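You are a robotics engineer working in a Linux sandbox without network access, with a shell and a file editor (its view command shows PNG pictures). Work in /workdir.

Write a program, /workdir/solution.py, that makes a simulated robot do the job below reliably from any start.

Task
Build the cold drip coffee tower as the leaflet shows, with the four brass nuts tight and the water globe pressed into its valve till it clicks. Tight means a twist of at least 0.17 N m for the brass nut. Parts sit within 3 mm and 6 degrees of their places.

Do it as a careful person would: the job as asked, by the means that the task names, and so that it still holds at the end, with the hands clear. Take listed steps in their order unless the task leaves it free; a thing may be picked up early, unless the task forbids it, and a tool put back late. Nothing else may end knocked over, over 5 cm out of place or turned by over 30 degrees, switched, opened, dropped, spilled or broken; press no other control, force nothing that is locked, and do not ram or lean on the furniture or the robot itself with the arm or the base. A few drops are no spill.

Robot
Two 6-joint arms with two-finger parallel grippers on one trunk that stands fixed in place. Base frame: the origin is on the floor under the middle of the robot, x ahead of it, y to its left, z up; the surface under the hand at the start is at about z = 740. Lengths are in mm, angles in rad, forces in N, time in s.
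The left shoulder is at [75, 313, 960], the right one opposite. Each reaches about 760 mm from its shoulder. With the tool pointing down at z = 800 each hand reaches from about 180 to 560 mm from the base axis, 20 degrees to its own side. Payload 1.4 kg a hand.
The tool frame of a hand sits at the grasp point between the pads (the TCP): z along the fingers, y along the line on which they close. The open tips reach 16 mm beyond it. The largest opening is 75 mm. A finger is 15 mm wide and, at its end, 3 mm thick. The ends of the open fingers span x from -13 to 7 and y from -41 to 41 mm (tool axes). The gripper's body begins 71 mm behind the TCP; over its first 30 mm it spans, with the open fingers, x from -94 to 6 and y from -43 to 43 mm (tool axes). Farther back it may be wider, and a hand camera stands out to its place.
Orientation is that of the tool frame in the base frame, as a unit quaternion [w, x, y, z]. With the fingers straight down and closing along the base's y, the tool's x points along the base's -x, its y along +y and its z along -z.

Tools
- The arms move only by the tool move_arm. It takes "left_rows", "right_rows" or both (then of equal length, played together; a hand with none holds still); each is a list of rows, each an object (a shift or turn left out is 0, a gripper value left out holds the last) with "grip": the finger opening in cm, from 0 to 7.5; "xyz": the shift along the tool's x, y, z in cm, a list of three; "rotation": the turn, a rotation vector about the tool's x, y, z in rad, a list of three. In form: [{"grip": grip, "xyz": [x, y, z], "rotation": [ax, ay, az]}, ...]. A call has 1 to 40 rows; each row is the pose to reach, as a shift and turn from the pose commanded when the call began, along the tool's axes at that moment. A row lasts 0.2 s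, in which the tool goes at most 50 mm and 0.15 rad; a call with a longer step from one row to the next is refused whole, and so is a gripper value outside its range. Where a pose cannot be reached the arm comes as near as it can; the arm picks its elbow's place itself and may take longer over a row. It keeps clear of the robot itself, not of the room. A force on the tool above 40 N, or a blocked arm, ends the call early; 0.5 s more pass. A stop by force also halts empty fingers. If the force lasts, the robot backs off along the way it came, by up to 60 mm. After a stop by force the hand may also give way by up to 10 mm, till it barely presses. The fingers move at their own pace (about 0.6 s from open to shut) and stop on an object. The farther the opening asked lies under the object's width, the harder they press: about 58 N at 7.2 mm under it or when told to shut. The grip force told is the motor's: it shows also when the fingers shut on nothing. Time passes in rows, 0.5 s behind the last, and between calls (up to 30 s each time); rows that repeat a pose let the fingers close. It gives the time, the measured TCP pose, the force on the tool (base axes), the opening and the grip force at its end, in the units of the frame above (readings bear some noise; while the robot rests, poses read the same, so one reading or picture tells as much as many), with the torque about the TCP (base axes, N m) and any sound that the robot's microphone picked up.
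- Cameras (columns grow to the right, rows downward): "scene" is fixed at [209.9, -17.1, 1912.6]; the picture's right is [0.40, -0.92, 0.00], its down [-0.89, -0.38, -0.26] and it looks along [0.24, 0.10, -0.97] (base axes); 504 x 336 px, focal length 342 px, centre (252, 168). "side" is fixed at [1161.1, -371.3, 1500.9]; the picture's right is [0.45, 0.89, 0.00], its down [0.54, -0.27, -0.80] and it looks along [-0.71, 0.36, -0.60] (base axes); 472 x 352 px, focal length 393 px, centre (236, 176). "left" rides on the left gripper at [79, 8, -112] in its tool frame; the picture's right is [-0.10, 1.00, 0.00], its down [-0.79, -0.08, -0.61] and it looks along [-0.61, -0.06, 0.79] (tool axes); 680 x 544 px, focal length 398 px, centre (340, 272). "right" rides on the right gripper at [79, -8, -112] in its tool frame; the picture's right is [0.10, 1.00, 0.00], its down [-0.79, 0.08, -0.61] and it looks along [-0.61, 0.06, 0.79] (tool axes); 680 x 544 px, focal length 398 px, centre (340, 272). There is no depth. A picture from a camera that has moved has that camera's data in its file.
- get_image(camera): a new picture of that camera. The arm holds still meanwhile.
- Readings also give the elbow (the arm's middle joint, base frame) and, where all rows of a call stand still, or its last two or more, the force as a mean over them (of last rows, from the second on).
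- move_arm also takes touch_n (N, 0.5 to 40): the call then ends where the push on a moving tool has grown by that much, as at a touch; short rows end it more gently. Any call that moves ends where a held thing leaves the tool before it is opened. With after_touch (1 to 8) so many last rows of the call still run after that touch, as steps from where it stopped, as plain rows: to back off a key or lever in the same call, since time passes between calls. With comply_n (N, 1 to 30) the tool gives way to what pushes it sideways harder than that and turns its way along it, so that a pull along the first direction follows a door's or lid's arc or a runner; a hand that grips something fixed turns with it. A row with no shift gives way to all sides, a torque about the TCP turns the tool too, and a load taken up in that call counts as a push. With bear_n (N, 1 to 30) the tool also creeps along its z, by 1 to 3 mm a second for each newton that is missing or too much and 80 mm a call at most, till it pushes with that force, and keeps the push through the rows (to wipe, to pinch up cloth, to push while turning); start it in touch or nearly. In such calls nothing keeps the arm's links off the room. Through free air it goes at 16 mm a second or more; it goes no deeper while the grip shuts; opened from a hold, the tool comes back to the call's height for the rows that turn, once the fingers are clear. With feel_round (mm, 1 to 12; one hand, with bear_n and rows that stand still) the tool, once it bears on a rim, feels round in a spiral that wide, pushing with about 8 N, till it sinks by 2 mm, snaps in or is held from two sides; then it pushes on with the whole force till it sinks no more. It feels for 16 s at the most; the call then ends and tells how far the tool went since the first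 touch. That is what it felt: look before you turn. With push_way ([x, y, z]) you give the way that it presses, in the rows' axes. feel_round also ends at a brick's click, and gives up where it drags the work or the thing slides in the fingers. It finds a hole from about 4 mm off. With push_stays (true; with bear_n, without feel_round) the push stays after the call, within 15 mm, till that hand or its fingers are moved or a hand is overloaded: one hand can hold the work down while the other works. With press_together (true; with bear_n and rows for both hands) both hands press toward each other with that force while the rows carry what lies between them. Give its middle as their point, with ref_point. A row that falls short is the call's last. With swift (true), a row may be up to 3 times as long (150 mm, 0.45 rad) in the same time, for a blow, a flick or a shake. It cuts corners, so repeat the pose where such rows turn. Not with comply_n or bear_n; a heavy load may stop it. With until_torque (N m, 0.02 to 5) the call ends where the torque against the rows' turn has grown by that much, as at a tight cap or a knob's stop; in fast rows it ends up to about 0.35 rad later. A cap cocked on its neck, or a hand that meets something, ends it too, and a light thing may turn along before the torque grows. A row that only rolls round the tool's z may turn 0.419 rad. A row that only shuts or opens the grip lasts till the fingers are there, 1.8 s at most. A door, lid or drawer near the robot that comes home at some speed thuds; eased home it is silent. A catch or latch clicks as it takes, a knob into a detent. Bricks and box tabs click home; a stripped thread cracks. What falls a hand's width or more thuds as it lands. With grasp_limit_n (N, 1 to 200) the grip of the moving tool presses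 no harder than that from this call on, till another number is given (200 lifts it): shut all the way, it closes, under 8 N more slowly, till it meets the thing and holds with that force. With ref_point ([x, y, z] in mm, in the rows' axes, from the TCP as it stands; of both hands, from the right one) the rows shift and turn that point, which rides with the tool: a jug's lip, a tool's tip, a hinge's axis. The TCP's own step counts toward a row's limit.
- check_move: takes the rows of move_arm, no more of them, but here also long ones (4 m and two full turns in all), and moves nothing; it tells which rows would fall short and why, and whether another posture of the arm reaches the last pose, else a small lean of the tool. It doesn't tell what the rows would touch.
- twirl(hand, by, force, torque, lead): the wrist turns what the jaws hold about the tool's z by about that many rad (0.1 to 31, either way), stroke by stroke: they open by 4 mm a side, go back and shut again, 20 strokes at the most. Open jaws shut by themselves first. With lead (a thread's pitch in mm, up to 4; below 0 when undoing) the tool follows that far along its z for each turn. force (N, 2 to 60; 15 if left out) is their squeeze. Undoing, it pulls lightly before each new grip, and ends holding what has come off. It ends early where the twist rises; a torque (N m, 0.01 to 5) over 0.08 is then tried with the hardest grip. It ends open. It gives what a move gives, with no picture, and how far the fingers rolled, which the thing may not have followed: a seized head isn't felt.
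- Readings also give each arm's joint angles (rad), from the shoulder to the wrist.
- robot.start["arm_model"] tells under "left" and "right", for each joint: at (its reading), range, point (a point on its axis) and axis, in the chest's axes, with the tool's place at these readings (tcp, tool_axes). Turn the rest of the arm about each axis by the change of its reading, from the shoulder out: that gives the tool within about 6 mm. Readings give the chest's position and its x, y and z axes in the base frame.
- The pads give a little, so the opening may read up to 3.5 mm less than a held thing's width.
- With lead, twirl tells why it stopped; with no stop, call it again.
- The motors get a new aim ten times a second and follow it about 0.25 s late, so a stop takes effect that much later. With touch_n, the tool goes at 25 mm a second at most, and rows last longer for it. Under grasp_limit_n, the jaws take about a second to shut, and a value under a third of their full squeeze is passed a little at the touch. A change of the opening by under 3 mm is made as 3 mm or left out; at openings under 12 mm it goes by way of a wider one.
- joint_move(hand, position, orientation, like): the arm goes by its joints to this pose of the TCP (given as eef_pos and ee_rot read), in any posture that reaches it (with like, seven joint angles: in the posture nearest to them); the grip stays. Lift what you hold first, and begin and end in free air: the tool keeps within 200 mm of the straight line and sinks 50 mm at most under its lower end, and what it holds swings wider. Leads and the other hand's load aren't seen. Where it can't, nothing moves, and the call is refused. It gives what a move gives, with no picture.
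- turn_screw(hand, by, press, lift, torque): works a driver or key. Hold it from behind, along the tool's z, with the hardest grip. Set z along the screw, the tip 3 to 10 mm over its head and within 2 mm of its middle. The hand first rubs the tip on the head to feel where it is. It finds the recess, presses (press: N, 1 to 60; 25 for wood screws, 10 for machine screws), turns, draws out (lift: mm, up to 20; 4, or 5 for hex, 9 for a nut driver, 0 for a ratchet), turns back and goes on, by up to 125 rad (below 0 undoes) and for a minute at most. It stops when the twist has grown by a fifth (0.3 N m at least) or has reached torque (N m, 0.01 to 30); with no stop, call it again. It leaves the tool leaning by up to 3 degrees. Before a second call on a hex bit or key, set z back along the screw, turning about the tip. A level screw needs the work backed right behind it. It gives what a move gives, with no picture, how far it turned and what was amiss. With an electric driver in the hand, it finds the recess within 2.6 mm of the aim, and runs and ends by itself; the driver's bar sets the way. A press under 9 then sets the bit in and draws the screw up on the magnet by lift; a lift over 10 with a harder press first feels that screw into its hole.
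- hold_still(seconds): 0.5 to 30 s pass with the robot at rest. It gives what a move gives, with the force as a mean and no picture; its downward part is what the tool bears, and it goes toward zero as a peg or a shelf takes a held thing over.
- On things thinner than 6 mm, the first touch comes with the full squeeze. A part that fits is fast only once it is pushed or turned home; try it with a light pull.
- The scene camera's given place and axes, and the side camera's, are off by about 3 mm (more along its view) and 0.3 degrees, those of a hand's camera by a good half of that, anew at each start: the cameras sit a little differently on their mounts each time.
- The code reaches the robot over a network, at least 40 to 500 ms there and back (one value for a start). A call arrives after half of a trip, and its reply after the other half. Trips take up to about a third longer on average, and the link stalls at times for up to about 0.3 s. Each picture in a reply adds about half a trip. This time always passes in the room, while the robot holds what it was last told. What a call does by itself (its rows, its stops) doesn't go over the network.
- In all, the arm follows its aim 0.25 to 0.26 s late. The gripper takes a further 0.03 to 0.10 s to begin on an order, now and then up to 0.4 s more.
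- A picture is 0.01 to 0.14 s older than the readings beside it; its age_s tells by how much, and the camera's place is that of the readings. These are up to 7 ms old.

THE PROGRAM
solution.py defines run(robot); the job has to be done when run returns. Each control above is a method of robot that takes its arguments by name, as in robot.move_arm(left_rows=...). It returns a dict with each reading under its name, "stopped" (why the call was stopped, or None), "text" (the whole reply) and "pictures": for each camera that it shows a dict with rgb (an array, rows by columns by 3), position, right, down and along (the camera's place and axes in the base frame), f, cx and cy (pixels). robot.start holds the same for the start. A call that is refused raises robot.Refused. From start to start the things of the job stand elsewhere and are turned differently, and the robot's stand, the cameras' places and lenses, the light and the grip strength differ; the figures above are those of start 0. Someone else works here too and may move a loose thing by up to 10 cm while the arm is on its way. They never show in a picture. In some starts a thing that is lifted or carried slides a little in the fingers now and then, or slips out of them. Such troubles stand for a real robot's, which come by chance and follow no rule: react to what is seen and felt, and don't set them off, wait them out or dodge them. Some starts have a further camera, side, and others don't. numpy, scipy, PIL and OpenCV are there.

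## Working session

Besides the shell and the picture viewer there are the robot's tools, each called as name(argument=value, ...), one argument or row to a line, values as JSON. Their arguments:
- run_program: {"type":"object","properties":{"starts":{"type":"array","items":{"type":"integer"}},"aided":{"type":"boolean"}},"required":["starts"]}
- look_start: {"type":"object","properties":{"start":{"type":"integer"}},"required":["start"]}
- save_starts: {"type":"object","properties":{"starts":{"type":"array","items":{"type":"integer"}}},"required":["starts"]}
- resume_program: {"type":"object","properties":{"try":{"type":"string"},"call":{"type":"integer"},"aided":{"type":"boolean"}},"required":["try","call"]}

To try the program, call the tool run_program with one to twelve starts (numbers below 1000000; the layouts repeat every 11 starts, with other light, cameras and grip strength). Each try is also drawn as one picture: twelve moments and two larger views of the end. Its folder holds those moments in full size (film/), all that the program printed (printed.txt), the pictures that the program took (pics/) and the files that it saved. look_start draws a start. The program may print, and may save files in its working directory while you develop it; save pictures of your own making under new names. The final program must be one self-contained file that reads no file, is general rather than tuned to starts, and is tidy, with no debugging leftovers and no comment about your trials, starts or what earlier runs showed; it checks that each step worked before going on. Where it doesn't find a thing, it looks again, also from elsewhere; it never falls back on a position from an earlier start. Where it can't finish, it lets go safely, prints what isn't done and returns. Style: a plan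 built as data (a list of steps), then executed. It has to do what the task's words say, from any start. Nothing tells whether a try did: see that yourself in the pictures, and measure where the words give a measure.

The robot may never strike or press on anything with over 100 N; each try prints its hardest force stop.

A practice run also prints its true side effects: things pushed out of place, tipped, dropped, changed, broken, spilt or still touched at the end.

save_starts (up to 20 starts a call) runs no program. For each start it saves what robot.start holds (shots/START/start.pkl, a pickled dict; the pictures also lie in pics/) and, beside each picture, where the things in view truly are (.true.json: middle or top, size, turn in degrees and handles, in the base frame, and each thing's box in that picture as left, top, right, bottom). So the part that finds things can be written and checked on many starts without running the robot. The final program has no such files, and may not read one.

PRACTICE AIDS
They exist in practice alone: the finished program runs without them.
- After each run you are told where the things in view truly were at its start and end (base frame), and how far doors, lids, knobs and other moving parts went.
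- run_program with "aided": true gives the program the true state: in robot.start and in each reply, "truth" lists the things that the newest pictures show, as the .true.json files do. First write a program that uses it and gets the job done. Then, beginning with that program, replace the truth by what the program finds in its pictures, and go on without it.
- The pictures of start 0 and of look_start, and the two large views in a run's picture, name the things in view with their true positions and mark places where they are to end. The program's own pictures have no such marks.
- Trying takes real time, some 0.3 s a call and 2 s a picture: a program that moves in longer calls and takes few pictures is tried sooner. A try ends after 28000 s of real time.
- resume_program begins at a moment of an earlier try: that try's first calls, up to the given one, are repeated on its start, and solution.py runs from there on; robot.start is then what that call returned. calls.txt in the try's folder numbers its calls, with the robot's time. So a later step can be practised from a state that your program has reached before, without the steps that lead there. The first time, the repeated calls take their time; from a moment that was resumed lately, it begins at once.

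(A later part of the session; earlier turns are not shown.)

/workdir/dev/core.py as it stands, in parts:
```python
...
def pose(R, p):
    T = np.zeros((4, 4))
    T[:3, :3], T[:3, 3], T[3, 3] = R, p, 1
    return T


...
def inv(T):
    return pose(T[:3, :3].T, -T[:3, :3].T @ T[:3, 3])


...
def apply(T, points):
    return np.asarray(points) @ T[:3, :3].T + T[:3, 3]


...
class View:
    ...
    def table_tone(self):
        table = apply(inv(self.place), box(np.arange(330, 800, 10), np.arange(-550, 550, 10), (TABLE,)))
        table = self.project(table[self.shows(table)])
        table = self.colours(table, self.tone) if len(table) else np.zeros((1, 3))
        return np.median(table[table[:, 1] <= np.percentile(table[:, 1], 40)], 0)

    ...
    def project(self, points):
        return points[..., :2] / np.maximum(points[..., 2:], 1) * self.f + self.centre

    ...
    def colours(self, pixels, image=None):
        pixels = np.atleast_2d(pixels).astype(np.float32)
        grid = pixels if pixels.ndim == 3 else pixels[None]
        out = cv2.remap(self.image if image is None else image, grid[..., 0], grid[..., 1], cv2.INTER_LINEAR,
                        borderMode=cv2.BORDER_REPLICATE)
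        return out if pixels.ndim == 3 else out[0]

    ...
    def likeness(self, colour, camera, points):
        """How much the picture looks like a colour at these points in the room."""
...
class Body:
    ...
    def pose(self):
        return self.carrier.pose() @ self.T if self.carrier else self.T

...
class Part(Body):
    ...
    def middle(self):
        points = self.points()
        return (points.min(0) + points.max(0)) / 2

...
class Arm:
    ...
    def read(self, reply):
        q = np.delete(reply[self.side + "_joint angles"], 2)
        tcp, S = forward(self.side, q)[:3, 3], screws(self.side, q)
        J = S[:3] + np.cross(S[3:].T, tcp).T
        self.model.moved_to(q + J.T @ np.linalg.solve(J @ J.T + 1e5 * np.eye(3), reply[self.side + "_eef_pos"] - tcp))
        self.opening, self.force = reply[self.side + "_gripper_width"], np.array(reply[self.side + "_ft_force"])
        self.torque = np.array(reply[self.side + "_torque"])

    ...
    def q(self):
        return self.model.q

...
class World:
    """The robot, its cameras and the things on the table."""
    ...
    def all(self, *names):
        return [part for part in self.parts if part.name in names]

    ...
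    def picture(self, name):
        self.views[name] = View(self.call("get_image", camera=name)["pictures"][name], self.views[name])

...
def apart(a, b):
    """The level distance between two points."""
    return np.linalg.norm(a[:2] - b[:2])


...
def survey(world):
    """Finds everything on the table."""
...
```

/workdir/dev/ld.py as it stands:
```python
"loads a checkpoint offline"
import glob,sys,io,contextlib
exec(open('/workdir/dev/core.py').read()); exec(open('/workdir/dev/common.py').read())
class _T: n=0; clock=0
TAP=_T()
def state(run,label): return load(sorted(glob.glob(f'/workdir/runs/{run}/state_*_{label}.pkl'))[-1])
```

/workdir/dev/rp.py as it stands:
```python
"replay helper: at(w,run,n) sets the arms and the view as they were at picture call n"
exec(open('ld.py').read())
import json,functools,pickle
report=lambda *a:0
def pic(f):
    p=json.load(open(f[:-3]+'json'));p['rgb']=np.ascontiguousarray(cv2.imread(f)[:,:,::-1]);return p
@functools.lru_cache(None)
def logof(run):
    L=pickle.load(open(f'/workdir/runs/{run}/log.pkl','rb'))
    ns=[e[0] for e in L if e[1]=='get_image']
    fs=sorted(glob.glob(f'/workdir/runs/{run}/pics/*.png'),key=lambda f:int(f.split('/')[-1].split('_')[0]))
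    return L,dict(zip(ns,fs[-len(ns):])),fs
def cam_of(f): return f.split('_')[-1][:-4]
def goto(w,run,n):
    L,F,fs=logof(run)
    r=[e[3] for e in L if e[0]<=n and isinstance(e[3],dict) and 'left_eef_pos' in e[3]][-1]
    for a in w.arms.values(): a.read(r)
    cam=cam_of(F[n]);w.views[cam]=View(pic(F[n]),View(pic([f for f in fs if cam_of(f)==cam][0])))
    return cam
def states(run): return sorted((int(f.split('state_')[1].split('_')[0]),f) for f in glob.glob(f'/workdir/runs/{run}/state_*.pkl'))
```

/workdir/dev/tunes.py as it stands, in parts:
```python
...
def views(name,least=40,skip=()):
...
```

run_program(
  starts=[56,1008,1030,81,82],
  aided=true,
)

```text
start 56: the program ran to its end; ended at 440 s after 172 calls; force stops 0; side effects: none; picture: runs/037_start56/film.png
truly, at the start (base frame, mm): stone tower base middle [494.0, 31.0, 754.0], turned -87.0 degrees; amber carafe middle [507.0, -214.0, 785.0], turned -91.0 degrees; dark pillar middle [373.0, 373.0, 825.0], turned -91.0 degrees; pale pillar middle [423.0, 373.0, 825.0], turned -91.0 degrees; dark pillar middle [372.0, 323.0, 825.0], turned -91.0 degrees; pale pillar middle [422.0, 323.0, 825.0], turned -91.0 degrees; dark pillar middle [372.0, 273.0, 825.0], turned -91.0 degrees; pale pillar middle [422.0, 273.0, 825.0], turned -91.0 degrees; dark pillar middle [371.0, 223.0, 825.0], turned -91.0 degrees; pale pillar middle [421.0, 223.0, 825.0], turned -91.0 degrees; tower shelf middle [558.0, 213.0, 746.0], turned -5.0 degrees; tower shelf middle [567.0, 371.0, 746.0], turned -5.0 degrees; glass grounds cup middle [657.0, -65.0, 796.0], turned -77.0 degrees; white filter disc middle [420.0, -253.0, 778.0], turned -67.0 degrees; brass drip valve middle [675.0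, -145.0, 777.0], turned -77.0 degrees; globe lid middle [382.0, -338.0, 756.0], turned -112.0 degrees
truly, at the end (base frame, mm): stone tower base middle [494.0, 31.0, 754.0], turned -87.0 degrees; amber carafe middle [507.0, -214.0, 785.0], turned -91.0 degrees; dark pillar middle [393.0, 359.0, 825.0], turned -99.0 degrees; pale pillar middle [442.0, 352.0, 825.0], turned -99.0 degrees; dark pillar middle [386.0, 310.0, 825.0], turned -99.0 degrees; pale pillar middle [435.0, 303.0, 825.0], turned -99.0 degrees; dark pillar middle [378.0, 261.0, 825.0], turned -99.0 degrees; pale pillar middle [427.0, 253.0, 825.0], turned -99.0 degrees; dark pillar middle [371.0, 211.0, 825.0], turned -99.0 degrees; pale pillar middle [401.0, 185.0, 825.0], turned -94.0 degrees; tower shelf middle [558.0, 213.0, 746.0], turned -5.0 degrees; tower shelf middle [567.0, 371.0, 746.0], turned -5.0 degrees; glass grounds cup middle [657.0, -65.0, 796.0], turned -77.0 degrees; white filter disc middle [420.0, -253.0, 778.0], turned -67.0 degrees; brass drip valve middle [675.0, -145.0, 777.0], turned -77.0 degrees; globe lid middle [382.0, -338.0, 756.0], turned -112.0 degrees
calls 172 clock 440.3 real 700

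start 1008: the program ran to its end; ended at 237 s after 76 calls; force stops 0; side effects: none; picture: runs/037_start1008/film.png
truly, at the start (base frame, mm): stone tower base middle [505.0, 37.0, 754.0], turned -79.0 degrees; amber carafe middle [449.0, -140.0, 785.0], turned -93.0 degrees; dark pillar middle [345.0, 347.0, 825.0], turned -89.0 degrees; pale pillar middle [395.0, 348.0, 825.0], turned -89.0 degrees; dark pillar middle [346.0, 297.0, 825.0], turned -89.0 degrees; pale pillar middle [396.0, 298.0, 825.0], turned -89.0 degrees; dark pillar middle [347.0, 247.0, 825.0], turned -89.0 degrees; pale pillar middle [397.0, 248.0, 825.0], turned -89.0 degrees; dark pillar middle [348.0, 197.0, 825.0], turned -89.0 degrees; pale pillar middle [398.0, 198.0, 825.0], turned -89.0 degrees; tower shelf middle [573.0, 222.0, 746.0], turned -5.0 degrees; tower shelf middle [564.0, 381.0, 746.0], turned -3.0 degrees; glass grounds cup middle [651.0, -120.0, 796.0], turned -98.0 degrees; white filter disc middle [525.0, -236.0, 778.0], turned -129.0 degrees; brass drip valve middle [640.0, -201.0, 777.0], turned -98.0 degrees; globe lid middle [462.0, -371.0, 756.0], turned -66.0 degrees
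truly, at the end (base frame, mm): stone tower base middle [505.0, 37.0, 754.0], turned -79.0 degrees; amber carafe middle [449.0, -140.0, 785.0], turned -93.0 degrees; dark pillar middle [345.0, 347.0, 825.0], turned -89.0 degrees; pale pillar middle [395.0, 348.0, 825.0], turned -89.0 degrees; dark pillar middle [346.0, 297.0, 825.0], turned -89.0 degrees; pale pillar middle [396.0, 298.0, 825.0], turned -89.0 degrees; dark pillar middle [347.0, 247.0, 825.0], turned -89.0 degrees; pale pillar middle [397.0, 248.0, 825.0], turned -89.0 degrees; dark pillar middle [348.0, 197.0, 825.0], turned -89.0 degrees; pale pillar middle [398.0, 198.0, 825.0], turned -89.0 degrees; tower shelf middle [573.0, 222.0, 746.0], turned -5.0 degrees; tower shelf middle [564.0, 381.0, 746.0], turned -3.0 degrees; glass grounds cup middle [651.0, -120.0, 796.0], turned -98.0 degrees; white filter disc middle [525.0, -236.0, 778.0], turned -129.0 degrees; brass drip valve middle [640.0, -201.0, 777.0], turned -98.0 degrees; globe lid middle [462.0, -371.0, 756.0], turned -66.0 degrees
calls 76 clock 236.9 real 361

start 1030: the program ran to its end; ended at 279 s after 96 calls; force stops 0; side effects: none; picture: runs/037_start1030/film.png
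truly, at the start (base frame, mm): stone tower base middle [505.0, 37.0, 754.0], turned -79.0 degrees; amber carafe middle [449.0, -140.0, 785.0], turned -93.0 degrees; dark pillar middle [345.0, 347.0, 825.0], turned -89.0 degrees; pale pillar middle [395.0, 348.0, 825.0], turned -89.0 degrees; dark pillar middle [346.0, 297.0, 825.0], turned -89.0 degrees; pale pillar middle [396.0, 298.0, 825.0], turned -89.0 degrees; dark pillar middle [347.0, 247.0, 825.0], turned -89.0 degrees; pale pillar middle [397.0, 248.0, 825.0], turned -89.0 degrees; dark pillar middle [348.0, 197.0, 825.0], turned -89.0 degrees; pale pillar middle [398.0, 198.0, 825.0], turned -89.0 degrees; tower shelf middle [573.0, 222.0, 746.0], turned -5.0 degrees; tower shelf middle [564.0, 381.0, 746.0], turned -3.0 degrees; glass grounds cup middle [651.0, -120.0, 796.0], turned -98.0 degrees; white filter disc middle [525.0, -236.0, 778.0], turned -129.0 degrees; brass drip valve middle [640.0, -201.0, 777.0], turned -98.0 degrees; globe lid middle [462.0, -371.0, 756.0], turned -66.0 degrees
truly, at the end (base frame, mm): stone tower base middle [505.0, 37.0, 754.0], turned -79.0 degrees; amber carafe middle [449.0, -140.0, 785.0], turned -93.0 degrees; dark pillar middle [345.0, 347.0, 825.0], turned -89.0 degrees; pale pillar middle [395.0, 348.0, 825.0], turned -89.0 degrees; dark pillar middle [346.0, 297.0, 825.0], turned -89.0 degrees; pale pillar middle [396.0, 298.0, 825.0], turned -89.0 degrees; dark pillar middle [347.0, 247.0, 825.0], turned -89.0 degrees; pale pillar middle [397.0, 248.0, 825.0], turned -89.0 degrees; dark pillar middle [348.0, 197.0, 825.0], turned -89.0 degrees; pale pillar middle [398.0, 198.0, 825.0], turned -89.0 degrees; tower shelf middle [573.0, 222.0,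 746.0], turned -5.0 degrees; tower shelf middle [564.0, 381.0, 746.0], turned -3.0 degrees; glass grounds cup middle [651.0, -120.0, 796.0], turned -98.0 degrees; white filter disc middle [525.0, -236.0, 778.0], turned -129.0 degrees; brass drip valve middle [640.0, -201.0, 777.0], turned -98.0 degrees; globe lid middle [462.0, -371.0, 756.0], turned -66.0 degrees
calls 96 clock 278.9 real 434

start 81: the program ran to its end; ended at 184 s after 77 calls; force stops 0; side effects: none; picture: runs/037_start81/film.png
truly, at the start (base frame, mm): stone tower base middle [522.0, 19.0, 754.0], turned -106.0 degrees; amber carafe middle [388.0, -139.0, 785.0], turned -95.0 degrees; dark pillar middle [397.0, 405.0, 825.0], turned -96.0 degrees; pale pillar middle [447.0, 400.0, 825.0], turned -96.0 degrees; dark pillar middle [392.0, 355.0, 825.0], turned -96.0 degrees; pale pillar middle [442.0, 350.0, 825.0], turned -96.0 degrees; dark pillar middle [387.0, 305.0, 825.0], turned -96.0 degrees; pale pillar middle [437.0, 300.0, 825.0], turned -96.0 degrees; dark pillar middle [382.0, 255.0, 825.0], turned -96.0 degrees; pale pillar middle [432.0, 251.0, 825.0], turned -96.0 degrees; tower shelf middle [598.0, 202.0, 746.0], turned 0.0 degrees; tower shelf middle [589.0, 396.0, 746.0], turned -2.0 degrees; glass grounds cup middle [545.0, -156.0, 796.0], turned -91.0 degrees; white filter disc middle [393.0, -250.0, 778.0], turned -81.0 degrees; brass drip valve middle [544.0, -238.0, 777.0], turned -91.0 degrees; globe lid middle [407.0, -337.0, 756.0], turned -69.0 degrees
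truly, at the end (base frame, mm): stone tower base middle [522.0, 19.0, 754.0], turned -106.0 degrees; amber carafe middle [388.0, -139.0, 785.0], turned -95.0 degrees; dark pillar middle [397.0, 405.0, 825.0], turned -96.0 degrees; pale pillar middle [447.0, 400.0, 825.0], turned -96.0 degrees; dark pillar middle [392.0, 355.0, 825.0], turned -96.0 degrees; pale pillar middle [442.0, 350.0, 825.0], turned -96.0 degrees; dark pillar middle [387.0, 305.0, 825.0], turned -96.0 degrees; pale pillar middle [437.0, 300.0, 825.0], turned -96.0 degrees; dark pillar middle [382.0, 255.0, 825.0], turned -96.0 degrees; pale pillar middle [432.0, 251.0, 825.0], turned -96.0 degrees; tower shelf middle [598.0, 202.0, 746.0], turned 0.0 degrees; tower shelf middle [589.0, 396.0, 746.0], turned -2.0 degrees; glass grounds cup middle [545.0, -156.0, 796.0], turned -91.0 degrees; white filter disc middle [393.0, -250.0, 778.0], turned -81.0 degrees; brass drip valve middle [544.0, -238.0, 777.0], turned -91.0 degrees; globe lid middle [407.0, -337.0, 756.0], turned -69.0 degrees
calls 77 clock 184.3 real 287

start 82: the program ran to its end; ended at 172 s after 62 calls; force stops 0; side effects: none; picture: runs/037_start82/film.png
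truly, at the start (base frame, mm): stone tower base middle [506.0, 78.0, 754.0], turned -107.0 degrees; amber carafe middle [513.0, -141.0, 785.0], turned -94.0 degrees; dark pillar middle [372.0, 389.0, 825.0], turned -97.0 degrees; pale pillar middle [422.0, 383.0, 825.0], turned -97.0 degrees; dark pillar middle [366.0, 339.0, 825.0], turned -97.0 degrees; pale pillar middle [416.0, 334.0, 825.0], turned -97.0 degrees; dark pillar middle [360.0, 290.0, 825.0], turned -97.0 degrees; pale pillar middle [410.0, 284.0, 825.0], turned -97.0 degrees; dark pillar middle [355.0, 240.0, 825.0], turned -97.0 degrees; pale pillar middle [404.0, 234.0, 825.0], turned -97.0 degrees; tower shelf middle [565.0, 262.0, 746.0], turned 3.0 degrees; tower shelf middle [600.0, 415.0, 746.0], turned -1.0 degrees; glass grounds cup middle [689.0, -29.0, 796.0], turned -90.0 degrees; white filter disc middle [396.0, -144.0, 778.0], turned -123.0 degrees; brass drip valve middle [689.0, -111.0, 777.0], turned -90.0 degrees; globe lid middle [504.0, -276.0, 756.0], turned -83.0 degrees
truly, at the end (base frame, mm): stone tower base middle [506.0, 78.0, 754.0], turned -107.0 degrees; amber carafe middle [513.0, -141.0, 785.0], turned -94.0 degrees; dark pillar middle [372.0, 389.0, 825.0], turned -97.0 degrees; pale pillar middle [422.0, 383.0, 825.0], turned -97.0 degrees; dark pillar middle [366.0, 339.0, 825.0], turned -97.0 degrees; pale pillar middle [416.0, 334.0, 825.0], turned -97.0 degrees; dark pillar middle [360.0, 290.0, 825.0], turned -97.0 degrees; pale pillar middle [410.0, 284.0, 825.0], turned -97.0 degrees; dark pillar middle [355.0, 240.0, 825.0], turned -97.0 degrees; pale pillar middle [404.0, 234.0, 825.0], turned -97.0 degrees; tower shelf middle [565.0, 262.0,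 746.0], turned 3.0 degrees; tower shelf middle [600.0, 415.0, 746.0], turned -1.0 degrees; glass grounds cup middle [689.0, -29.0, 796.0], turned -90.0 degrees; white filter disc middle [396.0, -144.0, 778.0], turned -123.0 degrees; brass drip valve middle [689.0, -111.0, 777.0], turned -90.0 degrees; globe lid middle [504.0, -276.0, 756.0], turned -83.0 degrees
calls 62 clock 171.7 real 256
```

```bash
cd /workdir; for s in 56 1008 1030 81 82; do echo == $s; grep -v '^      ' runs/037_start$s/out.txt | grep -v '^  ' | cut -c1-260 | head -40; done
```

```text
== 56
calibration: the shelf is not where it should be
Traceback (most recent call last):
<run_path>.Trouble: the shelf is not where it should be
[11 t11] MISHAP
[17 t29] confirm shelf [449.08 398.12 746.01] 0.0 [0.0, -0.0, -0.25]
[22 t38] confirm shelf [553.42 224.22 745.99] 0.03 [1.59, 0.52]
[28 t59] confirm carafe [620.     2.5  785.15] 0.0 [-0.0, -0.12, -0.12, -0.12]
[32 t76] confirm carafe [592.87 -54.66 785.15] 0.0 [-0.0, -0.12, -0.12, -0.12]
[36 t86] confirm carafe [ 480.   -140.    785.15] 0.0 [-0.0, -0.12, -0.12, -0.12]
[40 t99] confirm carafe [638.45 -21.27 785.16] 0.0 [0.0, -0.0, -0.12, -0.12]
[43 t112] confirm carafe [619.9  -41.52 825.21] 0.0 [-0.0, -0.0, -0.0, -0.0]
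[48 t122] confirm carafe [652.67 241.38 785.15] 0.0 [-0.0, -0.12, -0.12, -0.12]
[51 t129] confirm carafe [678.95 377.44 779.25] 89.8 [0.28, -0.0, -0.12, -0.12]
[55 t140] confirm carafe [ 535.   -446.18  785.15] 0.0 [-0.0, -0.12, -0.12, -0.12]
[61 t153] confirm carafe [602.5  -37.5  785.15] 0.0 [-0.0, -0.12, -0.12, -0.12]
[64 t160] confirm carafe [ 590.   -140.    785.15] 0.0 [-0.0, -0.12, -0.12, -0.12]
[68 t170] confirm carafe [ 615.   -175.    785.15] 0.0 [-0.0, -0.12, -0.12, -0.12]
[74 t184] confirm carafe [559.95 -80.71 785.15] 0.0 [-0.0, -0.12, -0.12, -0.12]
[78 t195] confirm carafe [ 580.   -225.    785.15] 0.0 [-0.0, -0.12, -0.12, -0.12]
[81 t203] confirm carafe [ 503.71 -203.54  785.2 ] 0.02 [1.3, 0.26, -0.12, -0.12]
[88 t229] confirm nut [387.37 -84.4  748.24] 0.0 [1.55, 1.02, 1.01, 1.01]
[103 t271] confirm filter [ 419.26 -240.63  778.13] 0.02 [1.45]
[107 t279] confirm lid [ 379.68 -325.66  756.08] 0.01 [1.59]
[111 t285] confirm carafe [ 503.24 -201.87  785.29] 0.03 [1.32]
[115 t293] confirm nut [386.74 -83.28 748.22] 0.0 [1.58]
[123 t317] confirm pillar rack [384.6  310.29 772.22] 6.81 [0.75, 0.0, -0.0]
[129 t332] confirm carafe [ 503.34 -201.42  785.23] 0.01 [1.29, -0.12, -0.12, -0.12]
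[135 t350] confirm nut [386.5  -82.8  748.22] 0.0 [1.53, 1.53, 1.09, 0.92]
[139 t355] confirm nut [349.04 -12.05 748.25] 0.0 [1.5, 1.03, 0.98, 0.93]
[143 t370] confirm nut [345.65  74.18 748.24] 0.0 [1.49, 1.1, 0.98, 0.92]
[147 t377] confirm nut [ 391.71 -262.63  748.25] 0.0 [-0.0, -0.12, -0.12, -0.12]
[154 t390] confirm nut [401.06 172.52 748.27] 0.0 [1.54, 1.28, 0.92, 0.9]
[154 t390] PARTS [('filter', [422, -239, 778]), ('lid', [381, -325, 756]), ('shelf', [561, 384, 746]), ('shelf', [553, 226, 746]), ('glass rack', [674, -134, 760]), ('base', [490, 43, 752]), ('pillar rack', [401, 293, 750]), ('carafe', [505, -201, 785]), ('nut
[163 t416] confirm nut [401.23 172.4  748.26] 0.0 [1.59, 1.34, 1.0, 0.96]
[163 t416] REFOUND nut 0.18 9
[171 t433] confirm filter [ 419.47 -239.7   778.02] 0.01 [1.54, -0.12, -0.12, -0.12]
[171 t433] REFOUND filter 2.65 8
== 1008
[22 t68] confirm lid [ 471.44 -384.71  756.13] 0.01 [1.66]
[26 t77] confirm carafe [637.5  -80.   785.15] 0.0 [0.0]
[30 t91] confirm nut [351.45  31.17 748.23] 0.0 [1.44]
[34 t102] confirm nut [353.77 -17.41 748.25] 0.0 [1.56]
[42 t134] confirm carafe [632.5  -72.5  785.15] 0.0 [-0.0, -0.12, -0.12, -0.12]
[45 t142] confirm carafe [ 563.78 -151.58  779.  ] 89.69 [0.31, -0.0, -0.12, -0.12]
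[48 t150] confirm carafe [ 595.   -167.5   785.15] 0.0 [-0.0, -0.12, -0.12, -0.12]
[51 t157] confirm carafe [637.5  -80.   785.15] 0.0 [0.0, -0.0, -0.12, -0.12]
[54 t168] confirm carafe [ 668.14 -105.41  819.69] 89.43 [0.3, 0.26, -0.0, -0.0]
[59 t181] confirm carafe [ 458.32 -153.17  785.22] 0.0 [1.47, 0.33, 0.28, -0.12]
[59 t181] PARTS [('lid', [472, -384, 756]), ('filter', [535, -248, 778]), ('shelf', [571, 371, 746]), ('shelf', [581, 212, 746]), ('base', [513, 26, 752]), ('glass rack', [649, -216, 760]), ('pillar rack', [379, 259, 749]), ('carafe', [458, -153, 785]), ('nut'
[67 t206] confirm nut [396.7   51.52 748.24] 0.0 [1.62, 1.25, 0.98, 0.97]
[67 t206] REFOUND nut 0.94 8
[75 t229] confirm filter [ 536.34 -247.    777.98] 0.01 [1.59, 0.35, -0.12, -0.12]
[75 t229] REFOUND filter 1.81 8
== 1030
[21 t60] confirm lid [ 460.35 -373.77  756.08] 0.0 [1.71]
[25 t73] confirm carafe [ 675.57 -112.55  785.16] 0.0 [0.0]
[30 t92] confirm nut [339.27  42.07 748.24] 0.0 [1.58]
[34 t103] confirm nut [341.94  -6.26 748.26] 0.0 [1.52]
[42 t134] confirm carafe [ 714.32 -140.75  778.78] 90.04 [0.26, 0.25, -0.0, -0.12]
[45 t141] confirm carafe [ 702.5  -100.    785.15] 0.0 [-0.0, -0.12, -0.12, -0.12]
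[49 t151] confirm carafe [ 707.29 -195.81  785.15] 0.0 [-0.0, -0.12, -0.12, -0.12]
[53 t164] confirm carafe [ 655.55 -122.38  778.67] 90.42 [0.28, 0.25, 0.0, -0.0]
[56 t178] confirm carafe [ 651.07 -100.9   825.1 ] 0.0 [-0.0, -0.0, -0.0, -0.0]
[60 t186] confirm carafe [617.5  -60.   785.15] 0.0 [-0.0, -0.12, -0.12, -0.12]
[65 t196] confirm carafe [ 565.   -195.    785.15] 0.0 [-0.0, -0.12, -0.12, -0.12]
[68 t205] confirm carafe [ 545.72 -199.93  785.15] 0.0 [-0.0, -0.12, -0.12, -0.12]
[72 t215] confirm carafe [ 446.71 -140.85  785.2 ] 0.01 [1.18, -0.12, -0.12, -0.12]
[72 t215] PARTS [('filter', [523, -237, 778]), ('lid', [461, -374, 756]), ('shelf', [557, 382, 746]), ('shelf', [568, 222, 746]), ('base', [500, 36, 751]), ('glass rack', [637, -205, 760]), ('pillar rack', [366, 270, 750]), ('carafe', [446, -141, 785]), ('nut'
[80 t233] confirm nut [398.56 -10.13 748.29] 0.0 [0.0, -0.0, -0.12, -0.12]
[85 t246] confirm nut [354.61 111.04 748.24] 0.0 [1.46, 1.28, 1.18, 1.04]
[85 t246] REFOUND nut 1.07 13
[95 t273] confirm filter [ 523.83 -237.09  777.95] 0.02 [1.55, -0.12, -0.12, -0.12]
[95 t273] REFOUND filter 0.96 10
== 81
[21 t52] confirm filter [ 396.19 -246.94  778.02] 0.01 [1.5]
[24 t55] confirm lid [ 409.37 -334.6   756.01] 0.01 [1.48]
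[28 t61] confirm carafe [ 390.24 -134.96  785.24] 0.01 [1.22]
[32 t69] confirm nut [406.21 131.25 748.25] 0.0 [1.55]
[35 t73] confirm nut [376.38  74.48 748.25] 0.0 [1.6]
[38 t85] PARTS [('base', [523, 23, 752]), ('filter', [396, -247, 778]), ('shelf', [600, 206, 746]), ('shelf', [591, 401, 746]), ('lid', [409, -335, 756]), ('glass rack', [545, -238, 760]), ('pillar rack', [416, 330, 750]), ('carafe', [390, -135, 785]), ('nut',
[46 t103] confirm nut [387.64 -53.02 748.53] 0.0 [0.0, -0.0, -0.12, -0.12]
[52 t121] confirm nut [524.9  155.89 748.25] 0.0 [0.94, -0.12, -0.12, -0.12]
[55 t130] confirm nut [523.5  193.8  748.25] 0.0 [0.46, -0.12, -0.12, -0.12]
[61 t143] confirm nut [ 476.99 -147.24  748.24] 0.0 [1.49, 1.12, 0.95, 0.85]
[61 t143] REFOUND nut 0.4 23
[71 t167] confirm filter [ 324.9  -355.73  778.02] 0.02 [0.0, -0.0, -0.12, -0.12]
[76 t177] confirm filter [ 396.1  -245.23  778.02] 0.02 [1.52, -0.12, -0.12, -0.12]
[76 t177] REFOUND filter 1.63 15
== 82
[22 t61] confirm filter [ 399.74 -144.3   778.03] 0.01 [1.59]
[26 t72] confirm lid [ 507.49 -278.04  756.06] 0.01 [1.62]
[30 t79] confirm nut [404.78 -57.46 748.24] 0.0 [1.61]
[34 t94] confirm nut [365.75  12.97 748.25] 0.0 [1.38]
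[37 t109] PARTS [('filter', [400, -144, 778]), ('base', [508, 76, 752]), ('shelf', [603, 415, 746]), ('shelf', [567, 261, 746]), ('glass rack', [692, -116, 760]), ('lid', [507, -278, 756]), ('pillar rack', [390, 310, 749]), ('carafe', [515, -143, 785]), ('nut'
[45 t125] confirm nut [350.1  101.75 748.24] 0.0 [1.52, 1.04, 1.01, 0.98]
[45 t125] REFOUND nut 2.63 8
[54 t148] confirm filter [ 415.82 -273.23  778.04] 0.01 [0.0, -0.0, -0.12, -0.12]
[61 t164] confirm filter [ 399.74 -147.41  778.03] 0.01 [1.58, -0.12, -0.12, -0.12]
[61 t164] REFOUND filter 3.48 16
```

View /workdir/runs/037_start56/film.png

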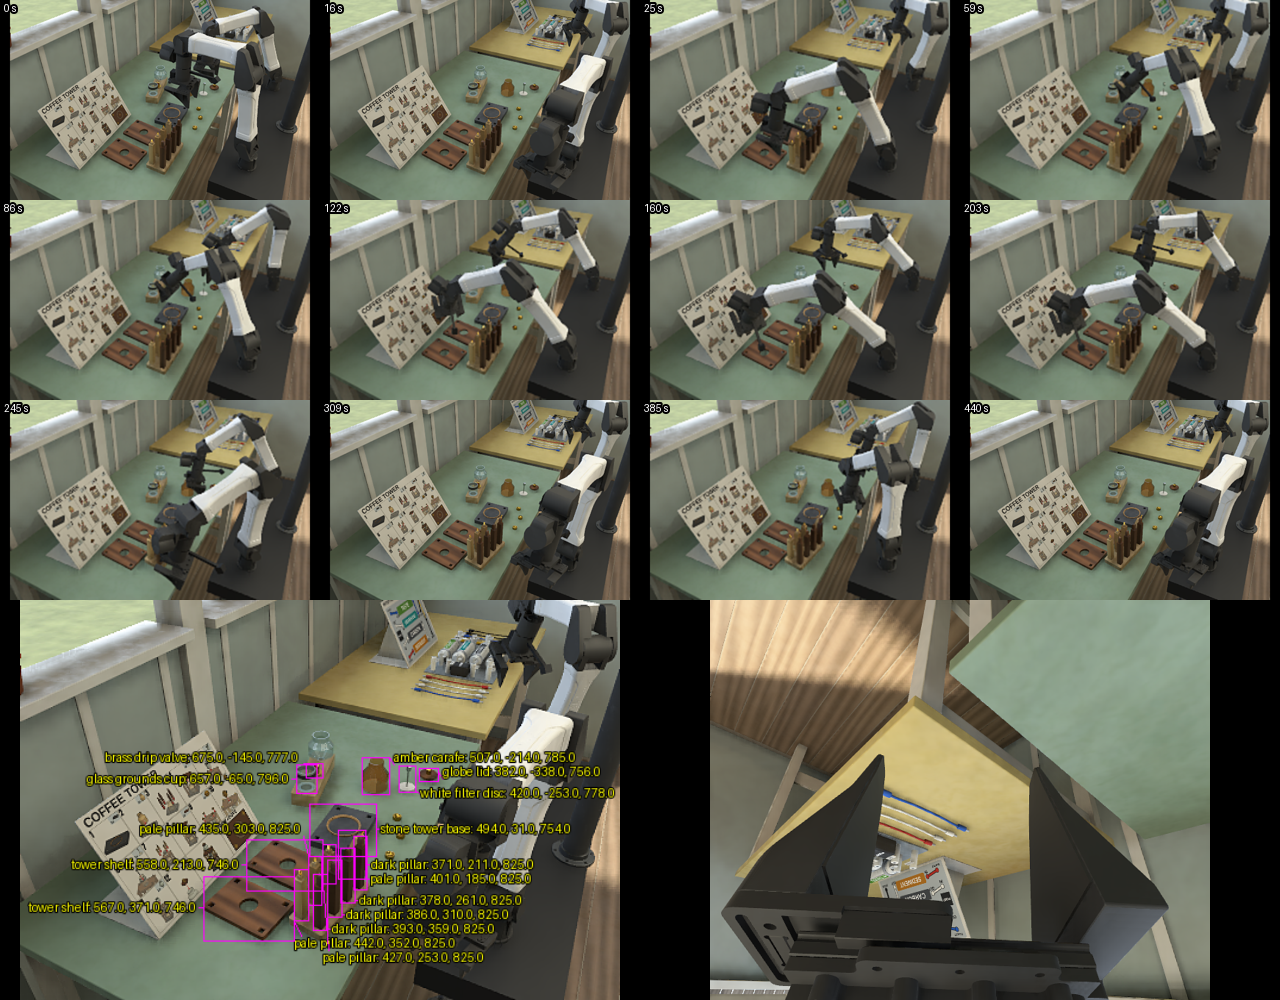

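```bash
cd /workdir/dev; export OMP_NUM_THREADS=1; cat > t38.py <<'E'
"survey on one run's parked picture, step by step"
exec(open('rp.py').read())
note=lambda *a:0
World.park=lambda w:0
face=lambda *a,**k:False
def fresh(run):
    w,_=state(run,'survey');L,F,fs=logof(run)
    class R: start=dict(pictures={c:pic([f for f in fs if cam_of(f)==c][0]) for c in w.cameras},**[e[3] for e in L if e[0]<=min(F) and 'left_eef_pos' in e[3]][-1])
    w=World(R);w.cameras.pop('side',0);w.picture=lambda name:goto(w,run,min(F));w.picture('scene');return w
if __name__=='__main__':
  old=World.likeliest
  def lk(w,c,p,g,l):
    r=old(w,c,p,g,l)
    print(p.name,'in',[(round(float(x[0]),2),np.round(x[2][:2,3]).astype(int).tolist()) for x in g],'out',[(round(float(x[0]),2),np.round(x[2][:2,3]).astype(int).tolist()) for x in r])
    return r
  World.likeliest=lk
  for run in sys.argv[1:]:
    w=fresh(run);ref,_=state(run,'calibration')
    try: survey(w)
    except Trouble as e: print(e)
    print(run,[(p.name,round(min(apart(p.middle(),q.middle()) for q in ref.all(p.name)))) for p in w.parts if not p.carrier])
    w=fresh(run);v=w.views['scene'];eye=w.cameras['scene'].pose()
    for p in ref.parts:
        if not p.carrier and p.name!='nut':
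            E=ref.cameras['scene'].pose()
            print('   ',p.name,np.round(p.middle()[:2]),[(c,round(float(v.likeness(c,E,apply(p.pose(),pts)).mean()),2)) for c,pts in p.shape.paints],
                  np.round(np.median(v.colours(v.project(apply(inv(E)@p.pose(),p.shape.paints[0][1])),v.tone),0)-v.table_tone(),2))
E
python3 t38.py 037_start56 037_start1008 037_start1030; python3 -c "
import cv2,glob,numpy as np
ims=[]
for s in (56,1030):
    f=sorted(glob.glob(f'/workdir/runs/037_start{s}/pics/*scene.png'))[1];ims.append(cv2.resize(cv2.imread(f),None,fx=1.8,fy=1.8,interpolation=cv2.INTER_CUBIC))
cv2.imwrite('/workdir/v/a.png',np.vstack(ims))"
```

```text
shelf in [(1.4, [565, 378]), (1.33, [565, 460]), (1.28, [452, 408])] out [(2.18, [568, 379]), (1.57, [481, 401]), (1.56, [565, 444])]
shelf in [(1.22, [420, 422])] out [(1.41, [449, 398])]
glass rack in [(1.35, [658, -138]), (1.35, [672, -140]), (1.1, [508, -215]), (1.04, [490, -188])] out [(2.05, [672, -133]), (2.04, [669, -133]), (1.26, [498, -195]), (1.25, [506, -202])]
base in [(1.32, [495, 42]), (1.3, [492, -22]), (1.29, [492, 10]), (1.27, [470, -5]), (1.23, [528, 25])] out [(1.97, [492, 39]), (1.78, [492, 44]), (1.6, [488, 39]), (1.6, [505, 38]), (1.3, [492, -22])]
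pillar rack in [(1.04, [348, 388])] out [(1.35, [331, 387])]
a nut is nowhere to be seen
037_start56 [('filter', 7), ('lid', 12), ('shelf', 3), ('shelf', 113), ('glass rack', 6), ('base', 4), ('pillar rack', 117), ('carafe', 225), ('nut', 2), ('nut', 2), ('nut', 17)]
    filter [ 422. -239.] [('white', 0.93), ('table', 0.9)] [0.39 0.14 0.1 ]
    lid [ 381. -325.] [('brown', 0.74), ('brass', 0.59), ('table', 0.85)] [-0.65  0.35 -0.11]
    shelf [561. 384.] [('brown', 0.94), ('table', 0.42), ('table', 0.49)] [-0.45  0.43 -0.1 ]
    shelf [553. 226.] [('brown', 0.82), ('table', 0.4), ('table', 0.33)] [-0.43  0.4  -0.09]
    glass rack [ 674. -134.] [('wood', 0.62), ('brass', 0.55), ('glass', 0.73), ('table', 0.76)] [-0.14  0.26 -0.12]
    base [490.  43.] [('stone', 0.79), ('table', 0.5)] [-0.49  0.11  0.15]
    pillar rack [401. 293.] [('wood', 0.32), ('table', 0.38), ('wood', 0.03), ('brown', 0.61), ('brown', 0.73)] [-0.6   0.34 -0.21]
    carafe [ 505. -201.] [('amber', 0.23), ('table', 0.59)] [-0.66  0.46 -0.46]
shelf in [(1.46, [575, 365]), (1.39, [588, 200]), (1.32, [572, 440]), (1.31, [580, 280]), (1.28, [545, 450])] out [(2.36, [571, 368]), (2.26, [582, 206]), (1.56, [578, 229]), (1.53, [547, 413]), (1.32, [572, 440])]
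shelf in [(1.38, [585, 198]), (1.3, [670, 280]), (1.25, [692, 198])] out [(1.84, [586, 212]), (1.61, [649, 283]), (1.56, [689, 197])]
base in [(1.45, [518, 15]), (1.26, [502, -35]), (1.25, [548, -28]), (1.25, [492, 5]), (1.23, [525, -12])] out [(2.25, [515, 19]), (1.97, [518, 12]), (1.8, [513, 13]), (1.71, [514, 7]), (1.69, [522, 8])]
glass rack in [(1.38, [652, -220]), (1.38, [622, -232]), (1.34, [620, -272]), (1.19, [632, -125]), (1.17, [475, -178])] out [(2.05, [655, -224]), (2.0, [650, -225]), (1.65, [625, -289]), (1.46, [612, -98]), (1.43, [472, -167])]
pillar rack in [(1.2, [375, 250]), (1.14, [380, 282]), (1.11, [425, 368]), (1.1, [430, 300]), (1.1, [370, 335])] out [(1.96, [379, 260]), (1.74, [381, 263]), (1.58, [390, 310]), (1.45, [384, 309]), (1.37, [450, 371])]
a nut is nowhere to be seen
037_start1008 [('lid', 14), ('filter', 15), ('shelf', 3), ('shelf', 4), ('base', 7), ('glass rack', 11), ('pillar rack', 2), ('carafe', 194), ('nut', 7), ('nut', 10), ('nut', 7)]
    lid [ 472. -384.] [('brown', 0.75), ('brass', 0.73), ('table', 0.76)] [-0.74  0.39 -0.13]
    filter [ 535. -248.] [('white', 0.87), ('table', 0.42)] [0.41 0.15 0.1 ]
    shelf [571. 371.] [('brown', 0.94), ('table', 0.53), ('table', 0.57)] [-0.43  0.43 -0.11]
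    shelf [581. 212.] [('brown', 0.94), ('table', 0.47), ('table', 0.55)] [-0.43  0.42 -0.08]
    base [513.  26.] [('stone', 0.82), ('table', 0.6)] [-0.5   0.11  0.16]
    glass rack [ 649. -216.] [('wood', 0.62), ('brass', 0.79), ('glass', 0.74), ('table', 0.61)] [-0.06  0.28 -0.12]
    pillar rack [379. 259.] [('wood', 0.6), ('table', 0.57), ('wood', 0.13), ('brown', 0.12), ('brown', 0.25)] [-0.36  0.29 -0.17]
    carafe [ 458. -153.] [('amber', 0.21), ('table', 0.5)] [-0.59  0.47 -0.49]
shelf in [(1.8, [565, 220]), (1.78, [552, 382]), (1.43, [558, 305]), (1.4, [582, 295]), (1.38, [672, 212])] out [(2.69, [556, 380]), (2.67, [567, 219]), (1.75, [561, 324]), (1.7, [661, 210]), (1.68, [575, 256])]
shelf in [(1.79, [562, 220]), (1.38, [672, 212]), (1.27, [662, 182]), (1.27, [458, 230]), (1.24, [302, 515])] out [(2.66, [567, 219]), (1.75, [462, 229]), (1.69, [660, 211]), (1.48, [670, 184]), (1.47, [308, 492])]
base in [(1.73, [500, 35]), (1.45, [475, 60]), (1.43, [485, 2]), (1.39, [518, 8]), (1.39, [505, 70])] out [(2.58, [501, 34]), (1.86, [493, 38]), (1.83, [494, 31]), (1.8, [499, 32]), (1.8, [500, 43])]
glass rack in [(1.46, [632, -210]), (1.14, [400, 310]), (1.13, [665, -250]), (1.1, [408, 200]), (1.1, [448, -148])] out [(2.23, [637, -207]), (1.48, [402, 294]), (1.46, [397, 217]), (1.31, [680, -234]), (1.23, [448, -143])]
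pillar rack in [(1.47, [352, 270]), (1.45, [302, 472]), (1.45, [362, 362]), (1.43, [370, 262]), (1.41, [345, 298])] out [(1.99, [361, 271]), (1.9, [380, 267]), (1.89, [360, 278]), (1.75, [298, 469]), (1.71, [358, 353])]
037_start1030 [('filter', 1), ('lid', 3), ('shelf', 1), ('shelf', 1), ('base', 1), ('glass rack', 1), ('pillar rack', 2), ('carafe', 232), ('nut', 2), ('nut', 2), ('nut', 8), ('nut', 2)]
    filter [ 523. -237.] [('white', 0.94), ('table', 0.98)] [0.37 0.14 0.09]
    lid [ 461. -374.] [('brown', 0.81), ('brass', 0.82), ('table', 0.95)] [-0.47  0.35 -0.08]
    shelf [557. 382.] [('brown', 0.98), ('table', 0.74), ('table', 0.71)] [-0.31  0.37 -0.1 ]
    shelf [568. 222.] [('brown', 0.96), ('table', 0.84), ('table', 0.8)] [-0.25  0.36 -0.08]
    base [500.  36.] [('stone', 0.92), ('table', 0.81)] [-0.26  0.1   0.13]
    glass rack [ 637. -205.] [('wood', 0.92), ('brass', 0.55), ('glass', 0.42), ('table', 0.73)] [ 0.    0.25 -0.12]
    pillar rack [366. 270.] [('wood', 0.88), ('table', 0.67), ('wood', 0.03), ('brown', 0.37), ('brown', 0.23)] [-0.14  0.22 -0.12]
    carafe [ 446. -141.] [('amber', 0.44), ('table', 0.61)] [-0.54  0.42 -0.45]
```

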